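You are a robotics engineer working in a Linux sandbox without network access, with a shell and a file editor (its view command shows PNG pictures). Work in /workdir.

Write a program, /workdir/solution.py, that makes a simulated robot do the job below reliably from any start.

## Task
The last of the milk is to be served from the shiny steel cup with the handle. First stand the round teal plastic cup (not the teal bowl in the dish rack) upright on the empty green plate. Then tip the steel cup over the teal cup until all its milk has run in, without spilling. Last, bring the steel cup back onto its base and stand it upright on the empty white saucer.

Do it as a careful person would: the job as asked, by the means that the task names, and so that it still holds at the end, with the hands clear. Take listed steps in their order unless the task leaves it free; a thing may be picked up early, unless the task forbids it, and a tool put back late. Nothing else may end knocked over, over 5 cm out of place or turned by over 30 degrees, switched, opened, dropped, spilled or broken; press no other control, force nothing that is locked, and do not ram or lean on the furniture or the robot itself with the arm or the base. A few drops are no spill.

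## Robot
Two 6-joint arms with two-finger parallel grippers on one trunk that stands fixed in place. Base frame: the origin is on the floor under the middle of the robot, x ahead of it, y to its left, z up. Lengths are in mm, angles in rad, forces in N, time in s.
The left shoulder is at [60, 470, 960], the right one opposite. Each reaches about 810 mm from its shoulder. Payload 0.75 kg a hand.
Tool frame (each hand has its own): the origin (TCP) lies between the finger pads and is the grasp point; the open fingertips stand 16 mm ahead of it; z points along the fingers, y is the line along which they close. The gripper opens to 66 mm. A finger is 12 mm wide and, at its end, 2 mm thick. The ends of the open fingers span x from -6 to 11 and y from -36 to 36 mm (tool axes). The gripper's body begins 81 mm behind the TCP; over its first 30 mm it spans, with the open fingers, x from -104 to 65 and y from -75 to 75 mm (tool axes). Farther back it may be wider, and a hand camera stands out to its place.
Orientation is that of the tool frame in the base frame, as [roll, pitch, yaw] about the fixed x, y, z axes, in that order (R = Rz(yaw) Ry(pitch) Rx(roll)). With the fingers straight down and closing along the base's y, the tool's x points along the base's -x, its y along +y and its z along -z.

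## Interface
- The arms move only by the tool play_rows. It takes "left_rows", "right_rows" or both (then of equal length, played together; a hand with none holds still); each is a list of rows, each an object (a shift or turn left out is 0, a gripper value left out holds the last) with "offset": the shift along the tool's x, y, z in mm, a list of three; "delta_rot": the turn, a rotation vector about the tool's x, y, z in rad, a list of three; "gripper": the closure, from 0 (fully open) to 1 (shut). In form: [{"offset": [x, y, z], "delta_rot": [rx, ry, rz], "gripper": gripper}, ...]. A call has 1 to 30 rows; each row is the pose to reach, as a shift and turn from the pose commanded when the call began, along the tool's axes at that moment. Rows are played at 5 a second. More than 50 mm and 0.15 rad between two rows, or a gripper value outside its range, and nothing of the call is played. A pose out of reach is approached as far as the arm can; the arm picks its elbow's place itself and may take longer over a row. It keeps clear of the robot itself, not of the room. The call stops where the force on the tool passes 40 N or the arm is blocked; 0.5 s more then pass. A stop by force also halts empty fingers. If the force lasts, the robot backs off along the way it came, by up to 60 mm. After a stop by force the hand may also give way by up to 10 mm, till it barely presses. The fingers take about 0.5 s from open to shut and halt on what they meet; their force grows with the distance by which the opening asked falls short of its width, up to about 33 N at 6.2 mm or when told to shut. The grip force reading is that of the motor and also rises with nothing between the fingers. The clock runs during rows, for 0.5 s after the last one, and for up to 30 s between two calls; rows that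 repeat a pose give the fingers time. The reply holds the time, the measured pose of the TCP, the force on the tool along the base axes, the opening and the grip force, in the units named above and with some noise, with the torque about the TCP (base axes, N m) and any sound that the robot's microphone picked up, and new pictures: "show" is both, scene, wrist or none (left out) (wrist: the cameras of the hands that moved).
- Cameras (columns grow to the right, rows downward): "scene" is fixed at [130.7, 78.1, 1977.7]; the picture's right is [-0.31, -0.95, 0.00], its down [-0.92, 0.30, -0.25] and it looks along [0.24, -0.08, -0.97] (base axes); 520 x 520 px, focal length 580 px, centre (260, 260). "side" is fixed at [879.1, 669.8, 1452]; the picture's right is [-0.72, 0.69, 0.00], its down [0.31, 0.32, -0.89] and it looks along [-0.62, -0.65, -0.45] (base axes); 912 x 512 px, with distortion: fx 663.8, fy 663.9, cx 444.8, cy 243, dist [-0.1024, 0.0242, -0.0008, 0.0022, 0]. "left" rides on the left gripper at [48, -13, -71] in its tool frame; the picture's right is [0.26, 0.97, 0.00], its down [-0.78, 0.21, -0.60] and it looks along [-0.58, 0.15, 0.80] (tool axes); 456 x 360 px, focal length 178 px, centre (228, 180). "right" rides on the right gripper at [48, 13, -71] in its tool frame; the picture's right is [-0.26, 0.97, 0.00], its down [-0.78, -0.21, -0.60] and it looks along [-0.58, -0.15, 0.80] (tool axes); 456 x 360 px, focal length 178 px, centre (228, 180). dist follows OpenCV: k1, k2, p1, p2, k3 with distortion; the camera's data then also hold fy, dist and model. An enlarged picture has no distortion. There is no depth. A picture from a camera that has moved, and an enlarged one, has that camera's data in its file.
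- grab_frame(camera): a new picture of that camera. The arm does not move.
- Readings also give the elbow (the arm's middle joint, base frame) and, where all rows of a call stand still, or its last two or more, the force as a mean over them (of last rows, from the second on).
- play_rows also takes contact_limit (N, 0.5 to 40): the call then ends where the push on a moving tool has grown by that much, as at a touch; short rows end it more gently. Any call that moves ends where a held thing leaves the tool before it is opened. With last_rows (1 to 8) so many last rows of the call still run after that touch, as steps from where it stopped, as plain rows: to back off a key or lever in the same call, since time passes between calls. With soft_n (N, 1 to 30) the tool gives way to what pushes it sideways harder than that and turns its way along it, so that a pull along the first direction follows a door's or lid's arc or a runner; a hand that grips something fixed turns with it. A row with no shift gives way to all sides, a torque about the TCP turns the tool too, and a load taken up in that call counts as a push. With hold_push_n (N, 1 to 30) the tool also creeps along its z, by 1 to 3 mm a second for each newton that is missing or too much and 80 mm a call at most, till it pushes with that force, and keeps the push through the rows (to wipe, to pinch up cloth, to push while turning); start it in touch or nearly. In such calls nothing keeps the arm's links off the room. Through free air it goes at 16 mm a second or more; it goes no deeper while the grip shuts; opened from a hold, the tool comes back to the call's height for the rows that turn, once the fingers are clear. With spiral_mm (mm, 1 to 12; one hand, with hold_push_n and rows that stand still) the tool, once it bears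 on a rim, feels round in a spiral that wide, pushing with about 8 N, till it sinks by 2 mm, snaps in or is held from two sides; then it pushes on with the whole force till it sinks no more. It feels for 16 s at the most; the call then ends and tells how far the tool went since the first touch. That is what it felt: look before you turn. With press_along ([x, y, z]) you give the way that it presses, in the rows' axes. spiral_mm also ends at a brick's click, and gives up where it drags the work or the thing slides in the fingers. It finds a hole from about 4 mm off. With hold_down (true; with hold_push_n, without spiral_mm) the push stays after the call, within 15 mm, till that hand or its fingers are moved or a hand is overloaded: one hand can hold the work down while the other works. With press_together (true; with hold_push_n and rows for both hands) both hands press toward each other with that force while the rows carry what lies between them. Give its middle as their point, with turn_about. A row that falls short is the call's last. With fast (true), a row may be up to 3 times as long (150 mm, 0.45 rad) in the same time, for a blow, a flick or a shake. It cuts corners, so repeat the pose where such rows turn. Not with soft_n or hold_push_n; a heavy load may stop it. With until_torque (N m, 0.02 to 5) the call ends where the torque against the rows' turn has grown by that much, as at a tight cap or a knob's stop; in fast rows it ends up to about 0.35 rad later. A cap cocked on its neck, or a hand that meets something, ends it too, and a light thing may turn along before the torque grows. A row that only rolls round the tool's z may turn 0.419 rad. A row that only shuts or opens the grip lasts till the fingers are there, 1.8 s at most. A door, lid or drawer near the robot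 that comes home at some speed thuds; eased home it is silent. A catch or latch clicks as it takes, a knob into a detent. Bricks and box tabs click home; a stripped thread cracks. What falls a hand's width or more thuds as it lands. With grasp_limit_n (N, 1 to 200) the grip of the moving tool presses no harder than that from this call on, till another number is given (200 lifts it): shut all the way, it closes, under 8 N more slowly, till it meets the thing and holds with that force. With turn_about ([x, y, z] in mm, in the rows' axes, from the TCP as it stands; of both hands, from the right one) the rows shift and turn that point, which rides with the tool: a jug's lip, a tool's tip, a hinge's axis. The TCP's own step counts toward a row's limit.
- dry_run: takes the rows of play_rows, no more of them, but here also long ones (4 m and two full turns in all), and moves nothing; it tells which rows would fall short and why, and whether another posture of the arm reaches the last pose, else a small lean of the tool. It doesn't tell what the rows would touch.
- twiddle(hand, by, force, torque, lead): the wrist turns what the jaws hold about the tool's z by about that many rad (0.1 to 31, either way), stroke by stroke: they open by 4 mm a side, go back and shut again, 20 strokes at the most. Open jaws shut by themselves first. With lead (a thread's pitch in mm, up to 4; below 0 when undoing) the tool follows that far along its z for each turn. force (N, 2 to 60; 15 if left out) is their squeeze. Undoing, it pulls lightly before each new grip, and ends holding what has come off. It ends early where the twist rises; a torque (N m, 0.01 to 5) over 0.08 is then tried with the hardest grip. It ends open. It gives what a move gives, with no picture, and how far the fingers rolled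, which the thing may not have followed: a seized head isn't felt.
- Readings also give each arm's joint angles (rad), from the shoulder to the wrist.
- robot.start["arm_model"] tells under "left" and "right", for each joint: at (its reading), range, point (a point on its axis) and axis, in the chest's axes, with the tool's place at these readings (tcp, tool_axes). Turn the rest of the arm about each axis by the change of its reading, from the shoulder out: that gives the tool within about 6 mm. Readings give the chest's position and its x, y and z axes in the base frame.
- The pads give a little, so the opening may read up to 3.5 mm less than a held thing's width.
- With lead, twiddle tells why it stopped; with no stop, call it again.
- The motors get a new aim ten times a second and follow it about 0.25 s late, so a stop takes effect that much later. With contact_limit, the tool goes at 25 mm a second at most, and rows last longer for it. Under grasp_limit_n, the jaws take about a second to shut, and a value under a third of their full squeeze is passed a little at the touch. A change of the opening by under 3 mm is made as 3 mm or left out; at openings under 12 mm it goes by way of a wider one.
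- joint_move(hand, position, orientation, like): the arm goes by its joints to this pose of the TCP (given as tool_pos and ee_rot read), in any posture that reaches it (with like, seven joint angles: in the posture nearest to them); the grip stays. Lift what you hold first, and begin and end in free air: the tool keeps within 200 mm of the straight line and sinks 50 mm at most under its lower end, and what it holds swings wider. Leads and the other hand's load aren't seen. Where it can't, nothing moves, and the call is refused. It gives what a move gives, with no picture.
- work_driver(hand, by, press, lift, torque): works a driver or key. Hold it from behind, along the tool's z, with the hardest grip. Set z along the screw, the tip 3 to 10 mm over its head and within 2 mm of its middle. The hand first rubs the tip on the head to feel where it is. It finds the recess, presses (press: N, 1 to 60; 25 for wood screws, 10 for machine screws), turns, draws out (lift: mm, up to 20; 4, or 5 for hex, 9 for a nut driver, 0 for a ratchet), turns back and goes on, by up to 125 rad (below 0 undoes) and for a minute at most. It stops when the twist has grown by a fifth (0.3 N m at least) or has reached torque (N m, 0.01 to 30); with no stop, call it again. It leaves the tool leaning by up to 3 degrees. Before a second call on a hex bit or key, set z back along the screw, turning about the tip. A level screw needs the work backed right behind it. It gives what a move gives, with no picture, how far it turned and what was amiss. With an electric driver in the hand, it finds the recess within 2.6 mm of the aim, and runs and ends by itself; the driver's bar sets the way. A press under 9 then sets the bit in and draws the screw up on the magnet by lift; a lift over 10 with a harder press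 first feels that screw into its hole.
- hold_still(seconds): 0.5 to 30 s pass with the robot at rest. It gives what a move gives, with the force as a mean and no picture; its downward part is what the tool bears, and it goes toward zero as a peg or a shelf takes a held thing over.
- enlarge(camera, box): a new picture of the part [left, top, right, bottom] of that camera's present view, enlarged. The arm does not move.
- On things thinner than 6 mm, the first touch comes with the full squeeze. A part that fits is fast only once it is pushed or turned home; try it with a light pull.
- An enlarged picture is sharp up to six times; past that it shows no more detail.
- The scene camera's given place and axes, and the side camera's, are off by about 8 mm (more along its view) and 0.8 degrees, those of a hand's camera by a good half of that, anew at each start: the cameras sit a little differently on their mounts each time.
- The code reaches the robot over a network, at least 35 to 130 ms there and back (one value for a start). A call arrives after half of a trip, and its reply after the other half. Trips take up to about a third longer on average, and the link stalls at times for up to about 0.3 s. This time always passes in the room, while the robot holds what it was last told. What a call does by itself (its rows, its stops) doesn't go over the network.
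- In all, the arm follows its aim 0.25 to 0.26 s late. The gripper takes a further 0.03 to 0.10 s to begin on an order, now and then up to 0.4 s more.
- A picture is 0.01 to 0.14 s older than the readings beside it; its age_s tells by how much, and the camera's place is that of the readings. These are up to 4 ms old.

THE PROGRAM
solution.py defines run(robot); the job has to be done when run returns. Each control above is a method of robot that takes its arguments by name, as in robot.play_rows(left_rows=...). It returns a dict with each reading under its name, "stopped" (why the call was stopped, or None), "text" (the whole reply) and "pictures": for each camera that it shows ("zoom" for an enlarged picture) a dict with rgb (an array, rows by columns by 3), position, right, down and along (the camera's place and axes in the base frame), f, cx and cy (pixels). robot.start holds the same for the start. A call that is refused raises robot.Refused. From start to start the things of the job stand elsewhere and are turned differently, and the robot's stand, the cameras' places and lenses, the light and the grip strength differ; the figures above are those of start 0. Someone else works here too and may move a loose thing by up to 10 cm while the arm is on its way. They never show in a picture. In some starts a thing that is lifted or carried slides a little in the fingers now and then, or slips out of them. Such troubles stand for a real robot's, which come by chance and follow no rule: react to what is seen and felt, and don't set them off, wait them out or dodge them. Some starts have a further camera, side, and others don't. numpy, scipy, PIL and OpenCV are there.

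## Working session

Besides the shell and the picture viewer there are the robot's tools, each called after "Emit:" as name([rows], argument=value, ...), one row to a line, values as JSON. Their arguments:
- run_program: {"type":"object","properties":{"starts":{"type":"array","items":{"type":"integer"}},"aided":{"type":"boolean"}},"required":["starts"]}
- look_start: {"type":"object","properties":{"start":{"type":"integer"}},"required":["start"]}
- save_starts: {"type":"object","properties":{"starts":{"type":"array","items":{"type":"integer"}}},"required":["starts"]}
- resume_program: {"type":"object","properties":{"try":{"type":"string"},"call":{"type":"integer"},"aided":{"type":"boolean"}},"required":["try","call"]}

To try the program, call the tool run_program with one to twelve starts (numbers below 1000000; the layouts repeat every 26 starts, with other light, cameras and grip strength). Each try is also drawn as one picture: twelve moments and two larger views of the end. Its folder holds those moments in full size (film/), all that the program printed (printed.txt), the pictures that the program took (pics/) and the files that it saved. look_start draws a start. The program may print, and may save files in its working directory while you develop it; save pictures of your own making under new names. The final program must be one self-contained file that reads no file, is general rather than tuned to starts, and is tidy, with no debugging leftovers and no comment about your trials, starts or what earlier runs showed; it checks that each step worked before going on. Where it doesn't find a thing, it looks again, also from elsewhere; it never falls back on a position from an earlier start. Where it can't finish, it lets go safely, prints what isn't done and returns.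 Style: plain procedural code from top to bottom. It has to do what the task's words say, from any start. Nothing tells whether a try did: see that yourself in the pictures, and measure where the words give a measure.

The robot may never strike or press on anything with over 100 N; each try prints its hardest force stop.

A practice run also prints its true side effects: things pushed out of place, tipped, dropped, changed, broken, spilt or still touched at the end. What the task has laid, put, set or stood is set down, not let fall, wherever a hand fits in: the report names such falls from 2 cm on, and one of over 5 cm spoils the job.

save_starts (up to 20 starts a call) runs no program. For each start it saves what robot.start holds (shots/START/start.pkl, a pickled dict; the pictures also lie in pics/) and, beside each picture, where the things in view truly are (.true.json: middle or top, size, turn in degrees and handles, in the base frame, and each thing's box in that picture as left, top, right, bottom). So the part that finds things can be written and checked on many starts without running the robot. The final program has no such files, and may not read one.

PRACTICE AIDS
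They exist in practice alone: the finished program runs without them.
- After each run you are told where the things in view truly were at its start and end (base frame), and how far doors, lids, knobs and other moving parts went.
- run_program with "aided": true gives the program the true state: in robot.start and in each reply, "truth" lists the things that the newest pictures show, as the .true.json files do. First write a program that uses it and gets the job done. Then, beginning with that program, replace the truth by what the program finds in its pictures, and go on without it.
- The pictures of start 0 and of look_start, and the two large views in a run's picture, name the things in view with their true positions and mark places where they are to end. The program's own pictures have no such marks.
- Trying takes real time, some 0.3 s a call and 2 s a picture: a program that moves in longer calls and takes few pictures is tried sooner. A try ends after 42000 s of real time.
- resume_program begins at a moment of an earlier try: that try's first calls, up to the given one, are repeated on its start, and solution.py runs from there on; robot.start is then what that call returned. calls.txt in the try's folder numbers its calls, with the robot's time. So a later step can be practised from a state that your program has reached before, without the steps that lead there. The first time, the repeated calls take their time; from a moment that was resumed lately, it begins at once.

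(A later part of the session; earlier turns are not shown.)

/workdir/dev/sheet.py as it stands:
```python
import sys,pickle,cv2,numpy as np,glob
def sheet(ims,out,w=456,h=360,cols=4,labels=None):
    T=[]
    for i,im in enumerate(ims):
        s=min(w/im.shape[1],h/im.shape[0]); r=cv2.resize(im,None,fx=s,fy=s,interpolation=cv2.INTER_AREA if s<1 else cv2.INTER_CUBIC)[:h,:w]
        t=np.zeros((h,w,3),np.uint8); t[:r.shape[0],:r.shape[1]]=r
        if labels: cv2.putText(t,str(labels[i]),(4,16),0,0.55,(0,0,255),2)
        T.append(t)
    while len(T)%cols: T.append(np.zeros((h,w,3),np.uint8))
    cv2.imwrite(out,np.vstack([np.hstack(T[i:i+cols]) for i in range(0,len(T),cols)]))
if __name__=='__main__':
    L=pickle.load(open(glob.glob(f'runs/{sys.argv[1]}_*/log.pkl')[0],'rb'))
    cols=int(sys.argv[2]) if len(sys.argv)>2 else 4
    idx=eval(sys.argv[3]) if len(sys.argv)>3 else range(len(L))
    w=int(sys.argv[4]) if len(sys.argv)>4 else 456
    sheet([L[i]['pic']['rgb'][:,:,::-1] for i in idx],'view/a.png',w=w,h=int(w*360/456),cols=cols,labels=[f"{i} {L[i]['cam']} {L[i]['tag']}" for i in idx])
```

View /workdir/view/b.png

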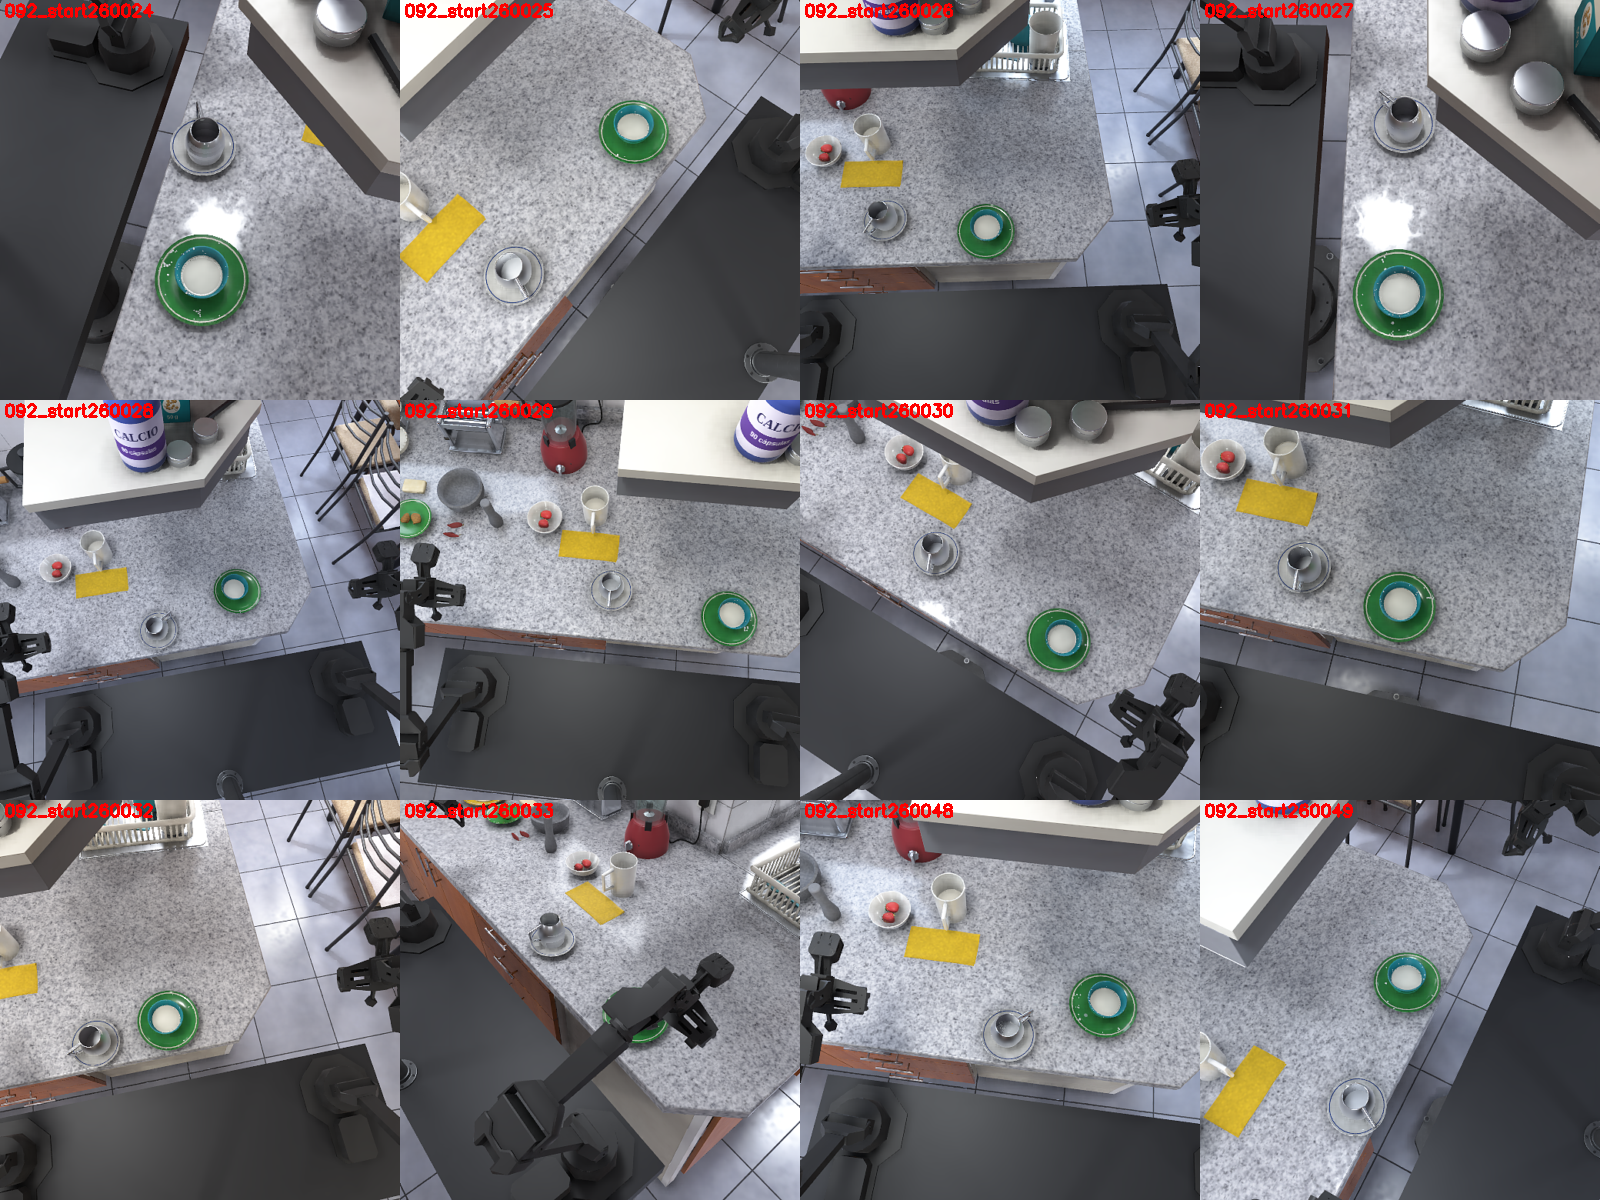

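View /workdir/view/a.png

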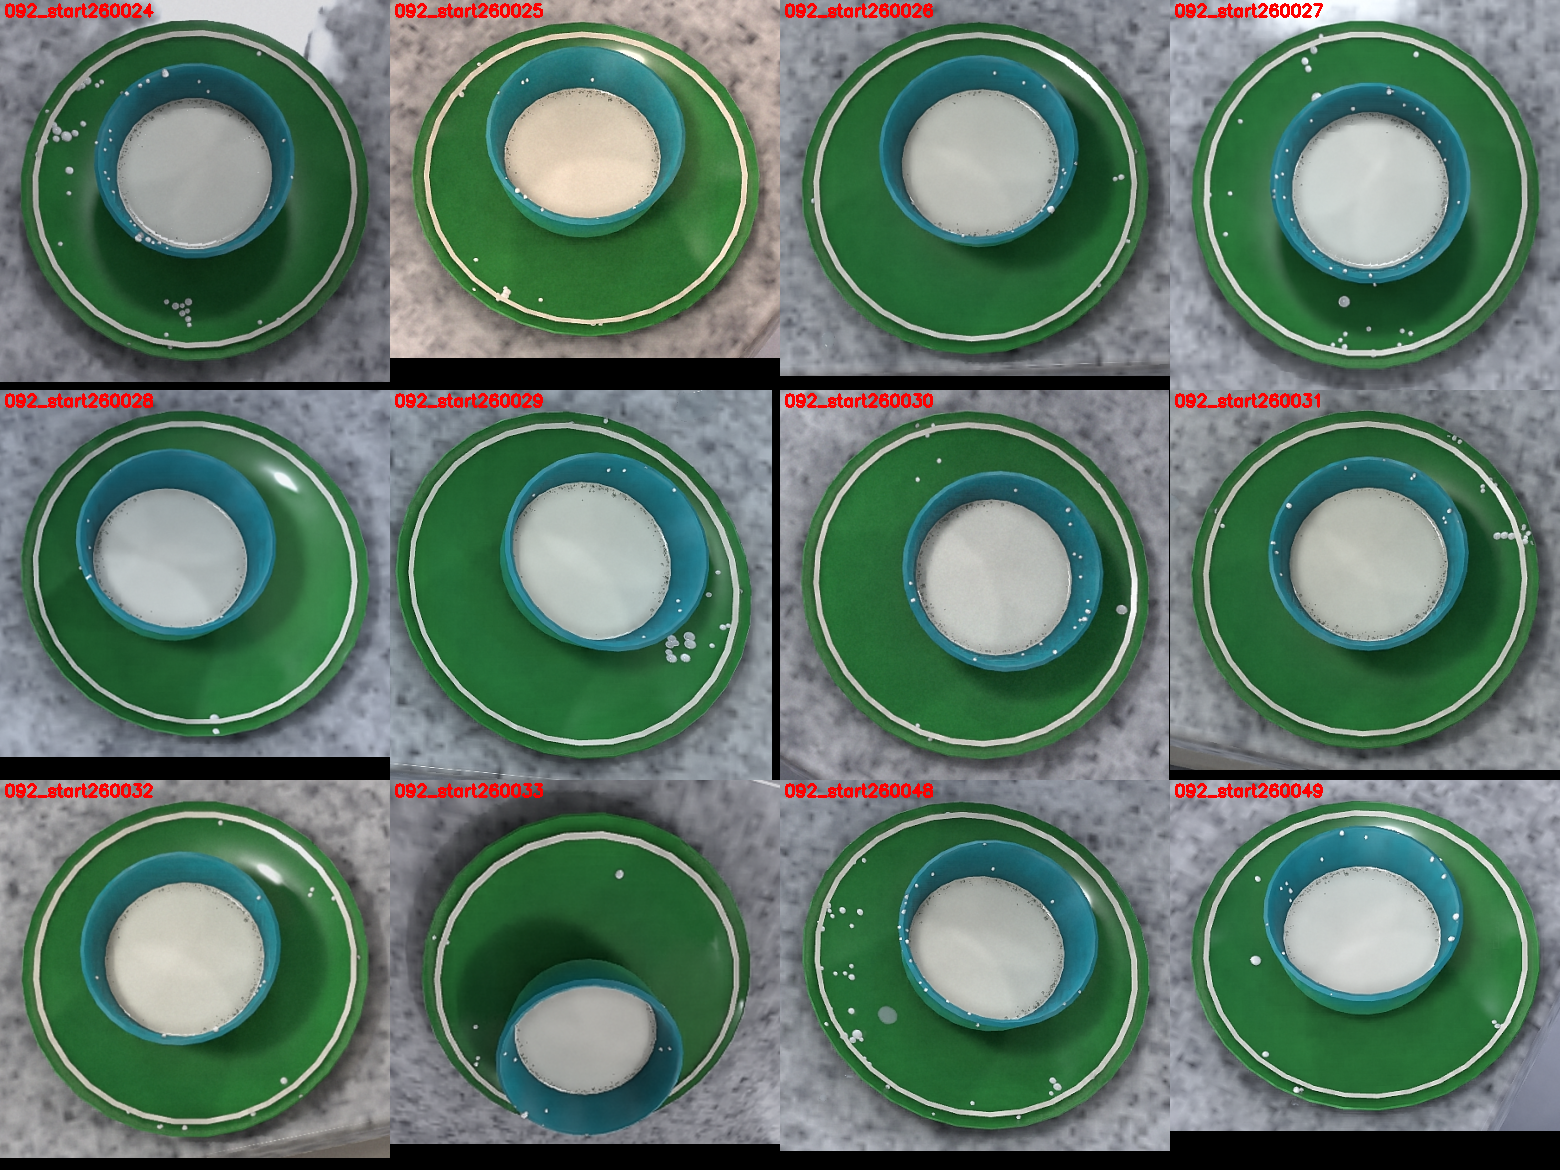

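```bash
cd /workdir && export OMP_NUM_THREADS=1 PYTHONPATH=$PYTHONPATH:dev; python3 - <<'E'
import glob,cv2
from sheet import sheet
ims=[];lab=[]
for s,lo,hi in (('260028',22,46),('260025',22,62)):
    fs=sorted(glob.glob(f'runs/092_start{s}/pics/*.png'))[lo:hi]
    ims+=[cv2.imread(f) for f in fs]; lab+=[s[-2:]+':'+f.split('/')[-1][:3] for f in fs]
sheet(ims,'view/a.png',w=200,h=160,cols=8,labels=lab)
E
for s in 260028 260025; do ls runs/092_start$s/film | tr '\n' ' '; echo; done
```

```text
00_0s.png 01_17s.png 02_30s.png 03_56s.png 04_81s.png 05_111s.png 06_136s.png 07_171s.png 08_213s.png 09_265s.png 10_328s.png 11_395s.png 
00_0s.png 01_23s.png 02_48s.png 03_84s.png 04_114s.png 05_166s.png 06_206s.png 07_285s.png 08_361s.png 09_501s.png 10_568s.png 11_662s.png 
```

View /workdir/view/a.png

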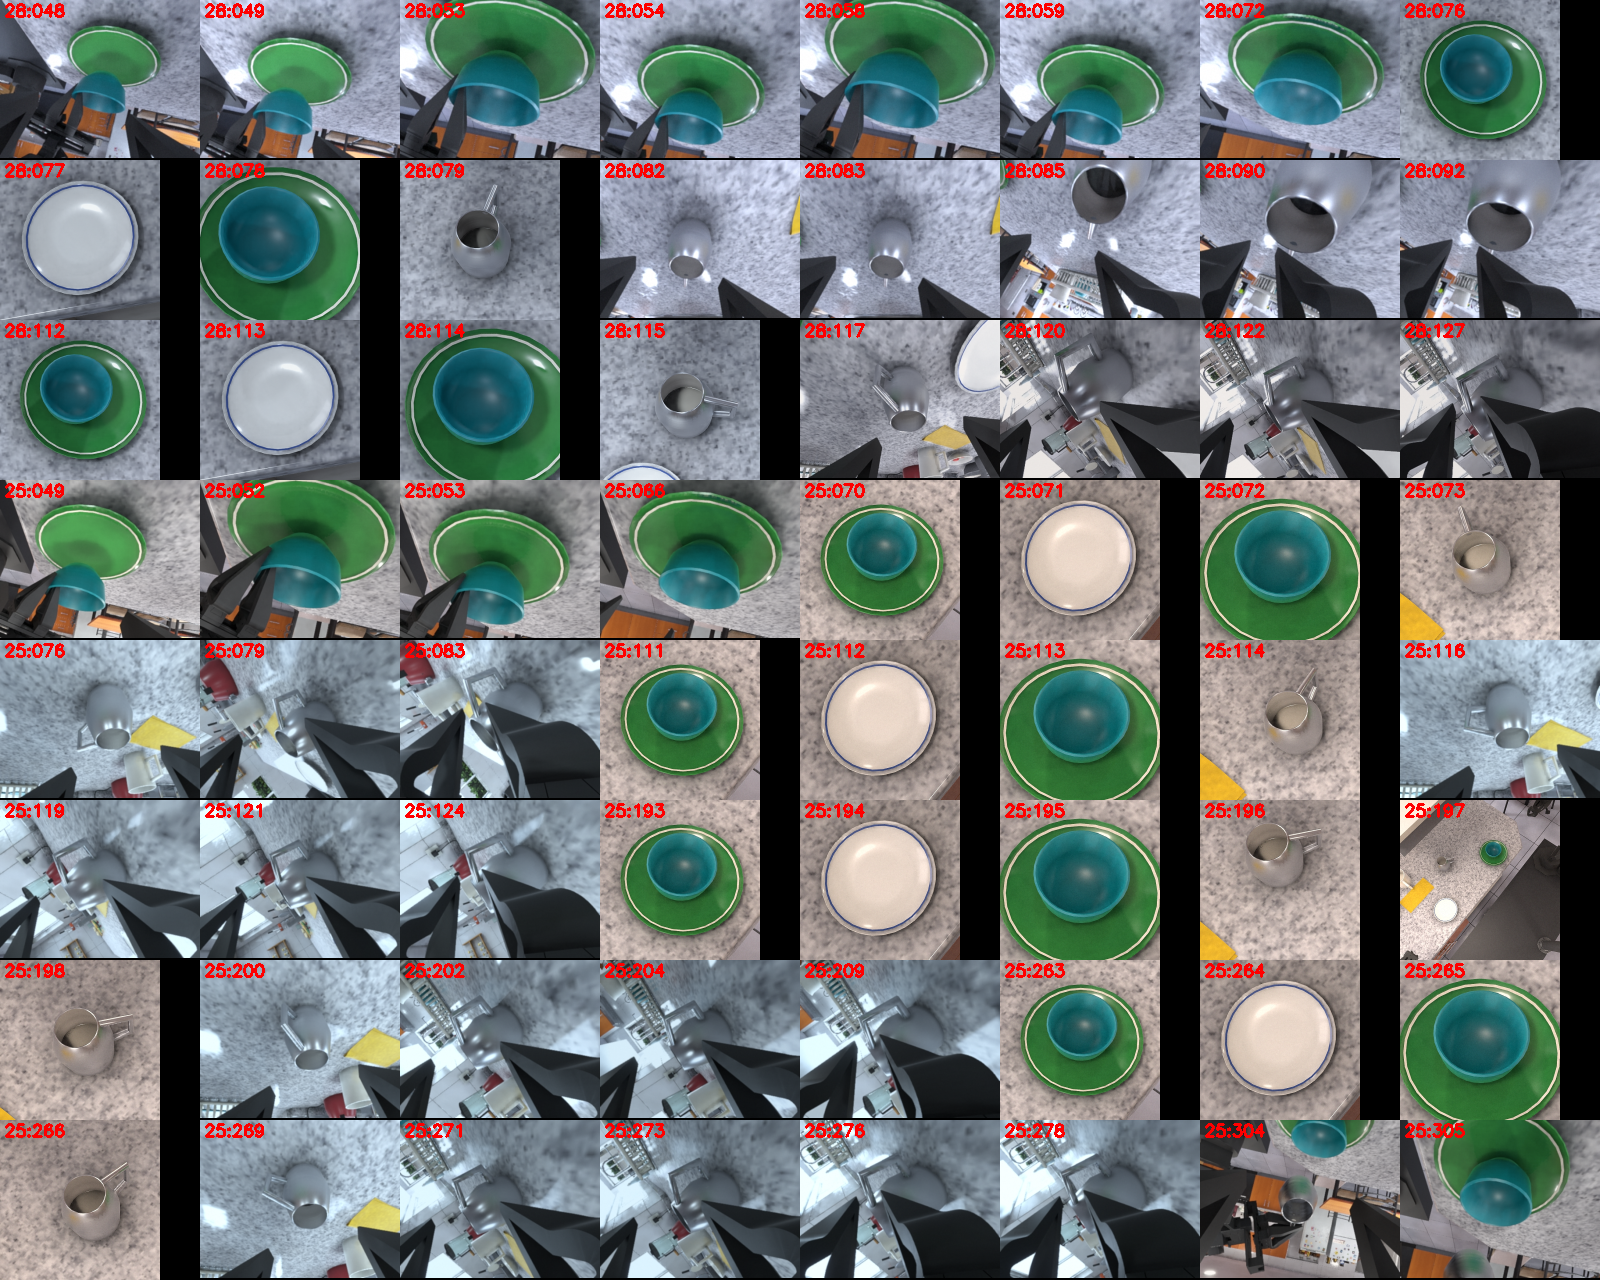

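```bash
cd /workdir && export OMP_NUM_THREADS=1 PYTHONPATH=$PYTHONPATH:dev; python3 - <<'E'
import glob,cv2
from sheet import sheet
fs=sorted(glob.glob('runs/092_start260028/pics/*.png'))[46:62]
sheet([cv2.imread(f) for f in fs],'view/a.png',w=200,h=160,cols=8,labels=[f.split('/')[-1][:3] for f in fs])
E
cmp solution.py runs/092_start260028/solution.py && echo same; awk 'length>120' solution.py | wc -l; grep -n -i "open(\|truth\|pickle\|start [0-9]\|trial\|debug" solution.py; grep -n "^import\|^from" solution.py
```

```text
same
0
10:import cv2
11:import numpy as np
12:from scipy.spatial.transform import Rotation
```

View /workdir/view/a.png

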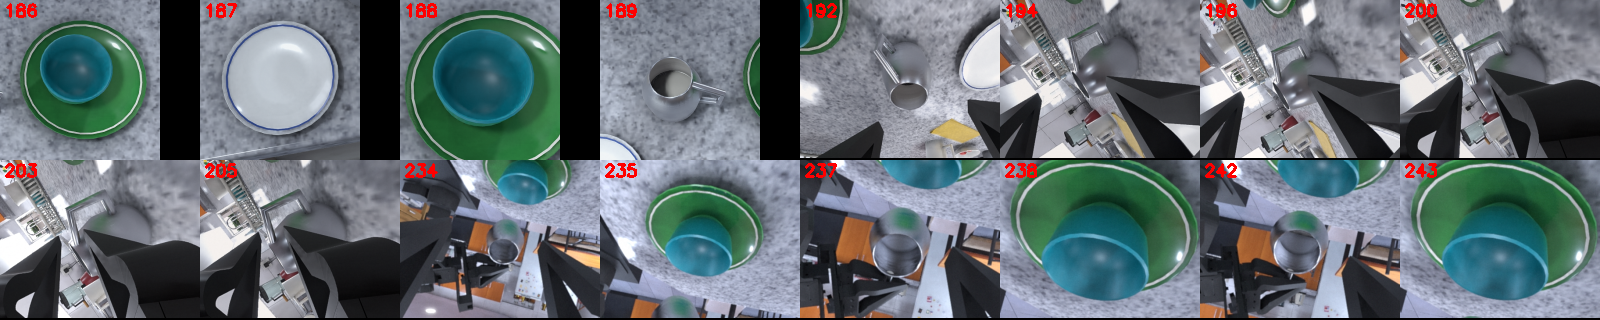

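```bash
cd /workdir && md5sum solution.py dev/prog_c14.py && wc -l solution.py && python3 -m py_compile solution.py && echo compiled && grep -nE "open\(|imwrite|pickle|np\.save|np\.load|truth|\.json" solution.py; awk 'length>120' solution.py | wc -l; grep -n "^import\|^from" solution.py; grep -n "#" solution.py | head -60
```

```text
5e22b3d680c248583e5ddbf3a3cfa5b3  solution.py
5e22b3d680c248583e5ddbf3a3cfa5b3  dev/prog_c14.py
1546 solution.py
compiled
0
10:import cv2
11:import numpy as np
12:from scipy.spatial.transform import Rotation
18:# The arms: waist, shoulder, elbow, forearm roll, wrist pitch, wrist roll. The wrist is never let come straight.
23:# The shoulder lifts the pot only while its burden, the mean reach of all the weight that it bears, is under this.
25:# Balls (x, y, z, radius; tool axes) that enclose the gripper behind its fingers, and one finger's corners.
32:# Heights: the counter, a dish's well over it, a carried thing's foot, and what is added for a thing that hangs askew.
34:# The most that a carried thing rises in one row, so that it neither jerks nor sloshes.
36:# The forward tilts at which the pot may be carried by its handle. At the first it hangs in balance.
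39:# The bearings along which a thing may be moved to a better place.
42:# The things. outline: (radius, height) of the wall; rings: (radius, height, sign of the edge); paint: the mix of
43:# red, green and blue in which the thing stands out; sign: 0 where it may be lighter or darker than what is round it;
44:# sure: the least quality of a fit; inset: where its colour is checked; size: the radius of a ball that holds it.
56:# How far a cup may stand from the middle of its dish.
60:# The fingers' faces spread toward the palm, so the deeper the handle lies between them, the further they shut:
61:# the opening on a handle that lies well, its change for each mm of depth, and the opening on nothing.
63:# How the fingers go through the handle: their swing off square, and their pitch, to pour and only to turn the pot.
66:# Rim grips: the hand's slant along the wall (degrees); the fingertips' depth, radius and lead; what the grip costs.
71:# The small turns about its three axes from which a thing's fit is begun.
75:# Pouring. Stages: the pot's tilt (degrees), its gap over the cup's rim, and the rows that it takes to get there.
79:# What is known of the robot and of the job so far, and the pose in which each thing was last seen.
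92:# ---------------------------------------------------------------- poses
190:# ---------------------------------------------------------------- the arms' geometry
309:# ---------------------------------------------------------------- moving
393:# ---------------------------------------------------------------- pictures
482:# ---------------------------------------------------------------- fitting a thing's edges to a picture
739:# ---------------------------------------------------------------- knowing where things are
820:# ---------------------------------------------------------------- grasps and plans
1028:# ---------------------------------------------------------------- taking, carrying and putting down
1089:        # So near and so low, the camera sees too little of the wide rim to do more than tell that it is still there.
1304:# ---------------------------------------------------------------- one hand's camera guides the other hand
1361:    # A picture tells least about the distance along its view, so that is weighed against the height the arm reads.
1398:# ---------------------------------------------------------------- the job
```

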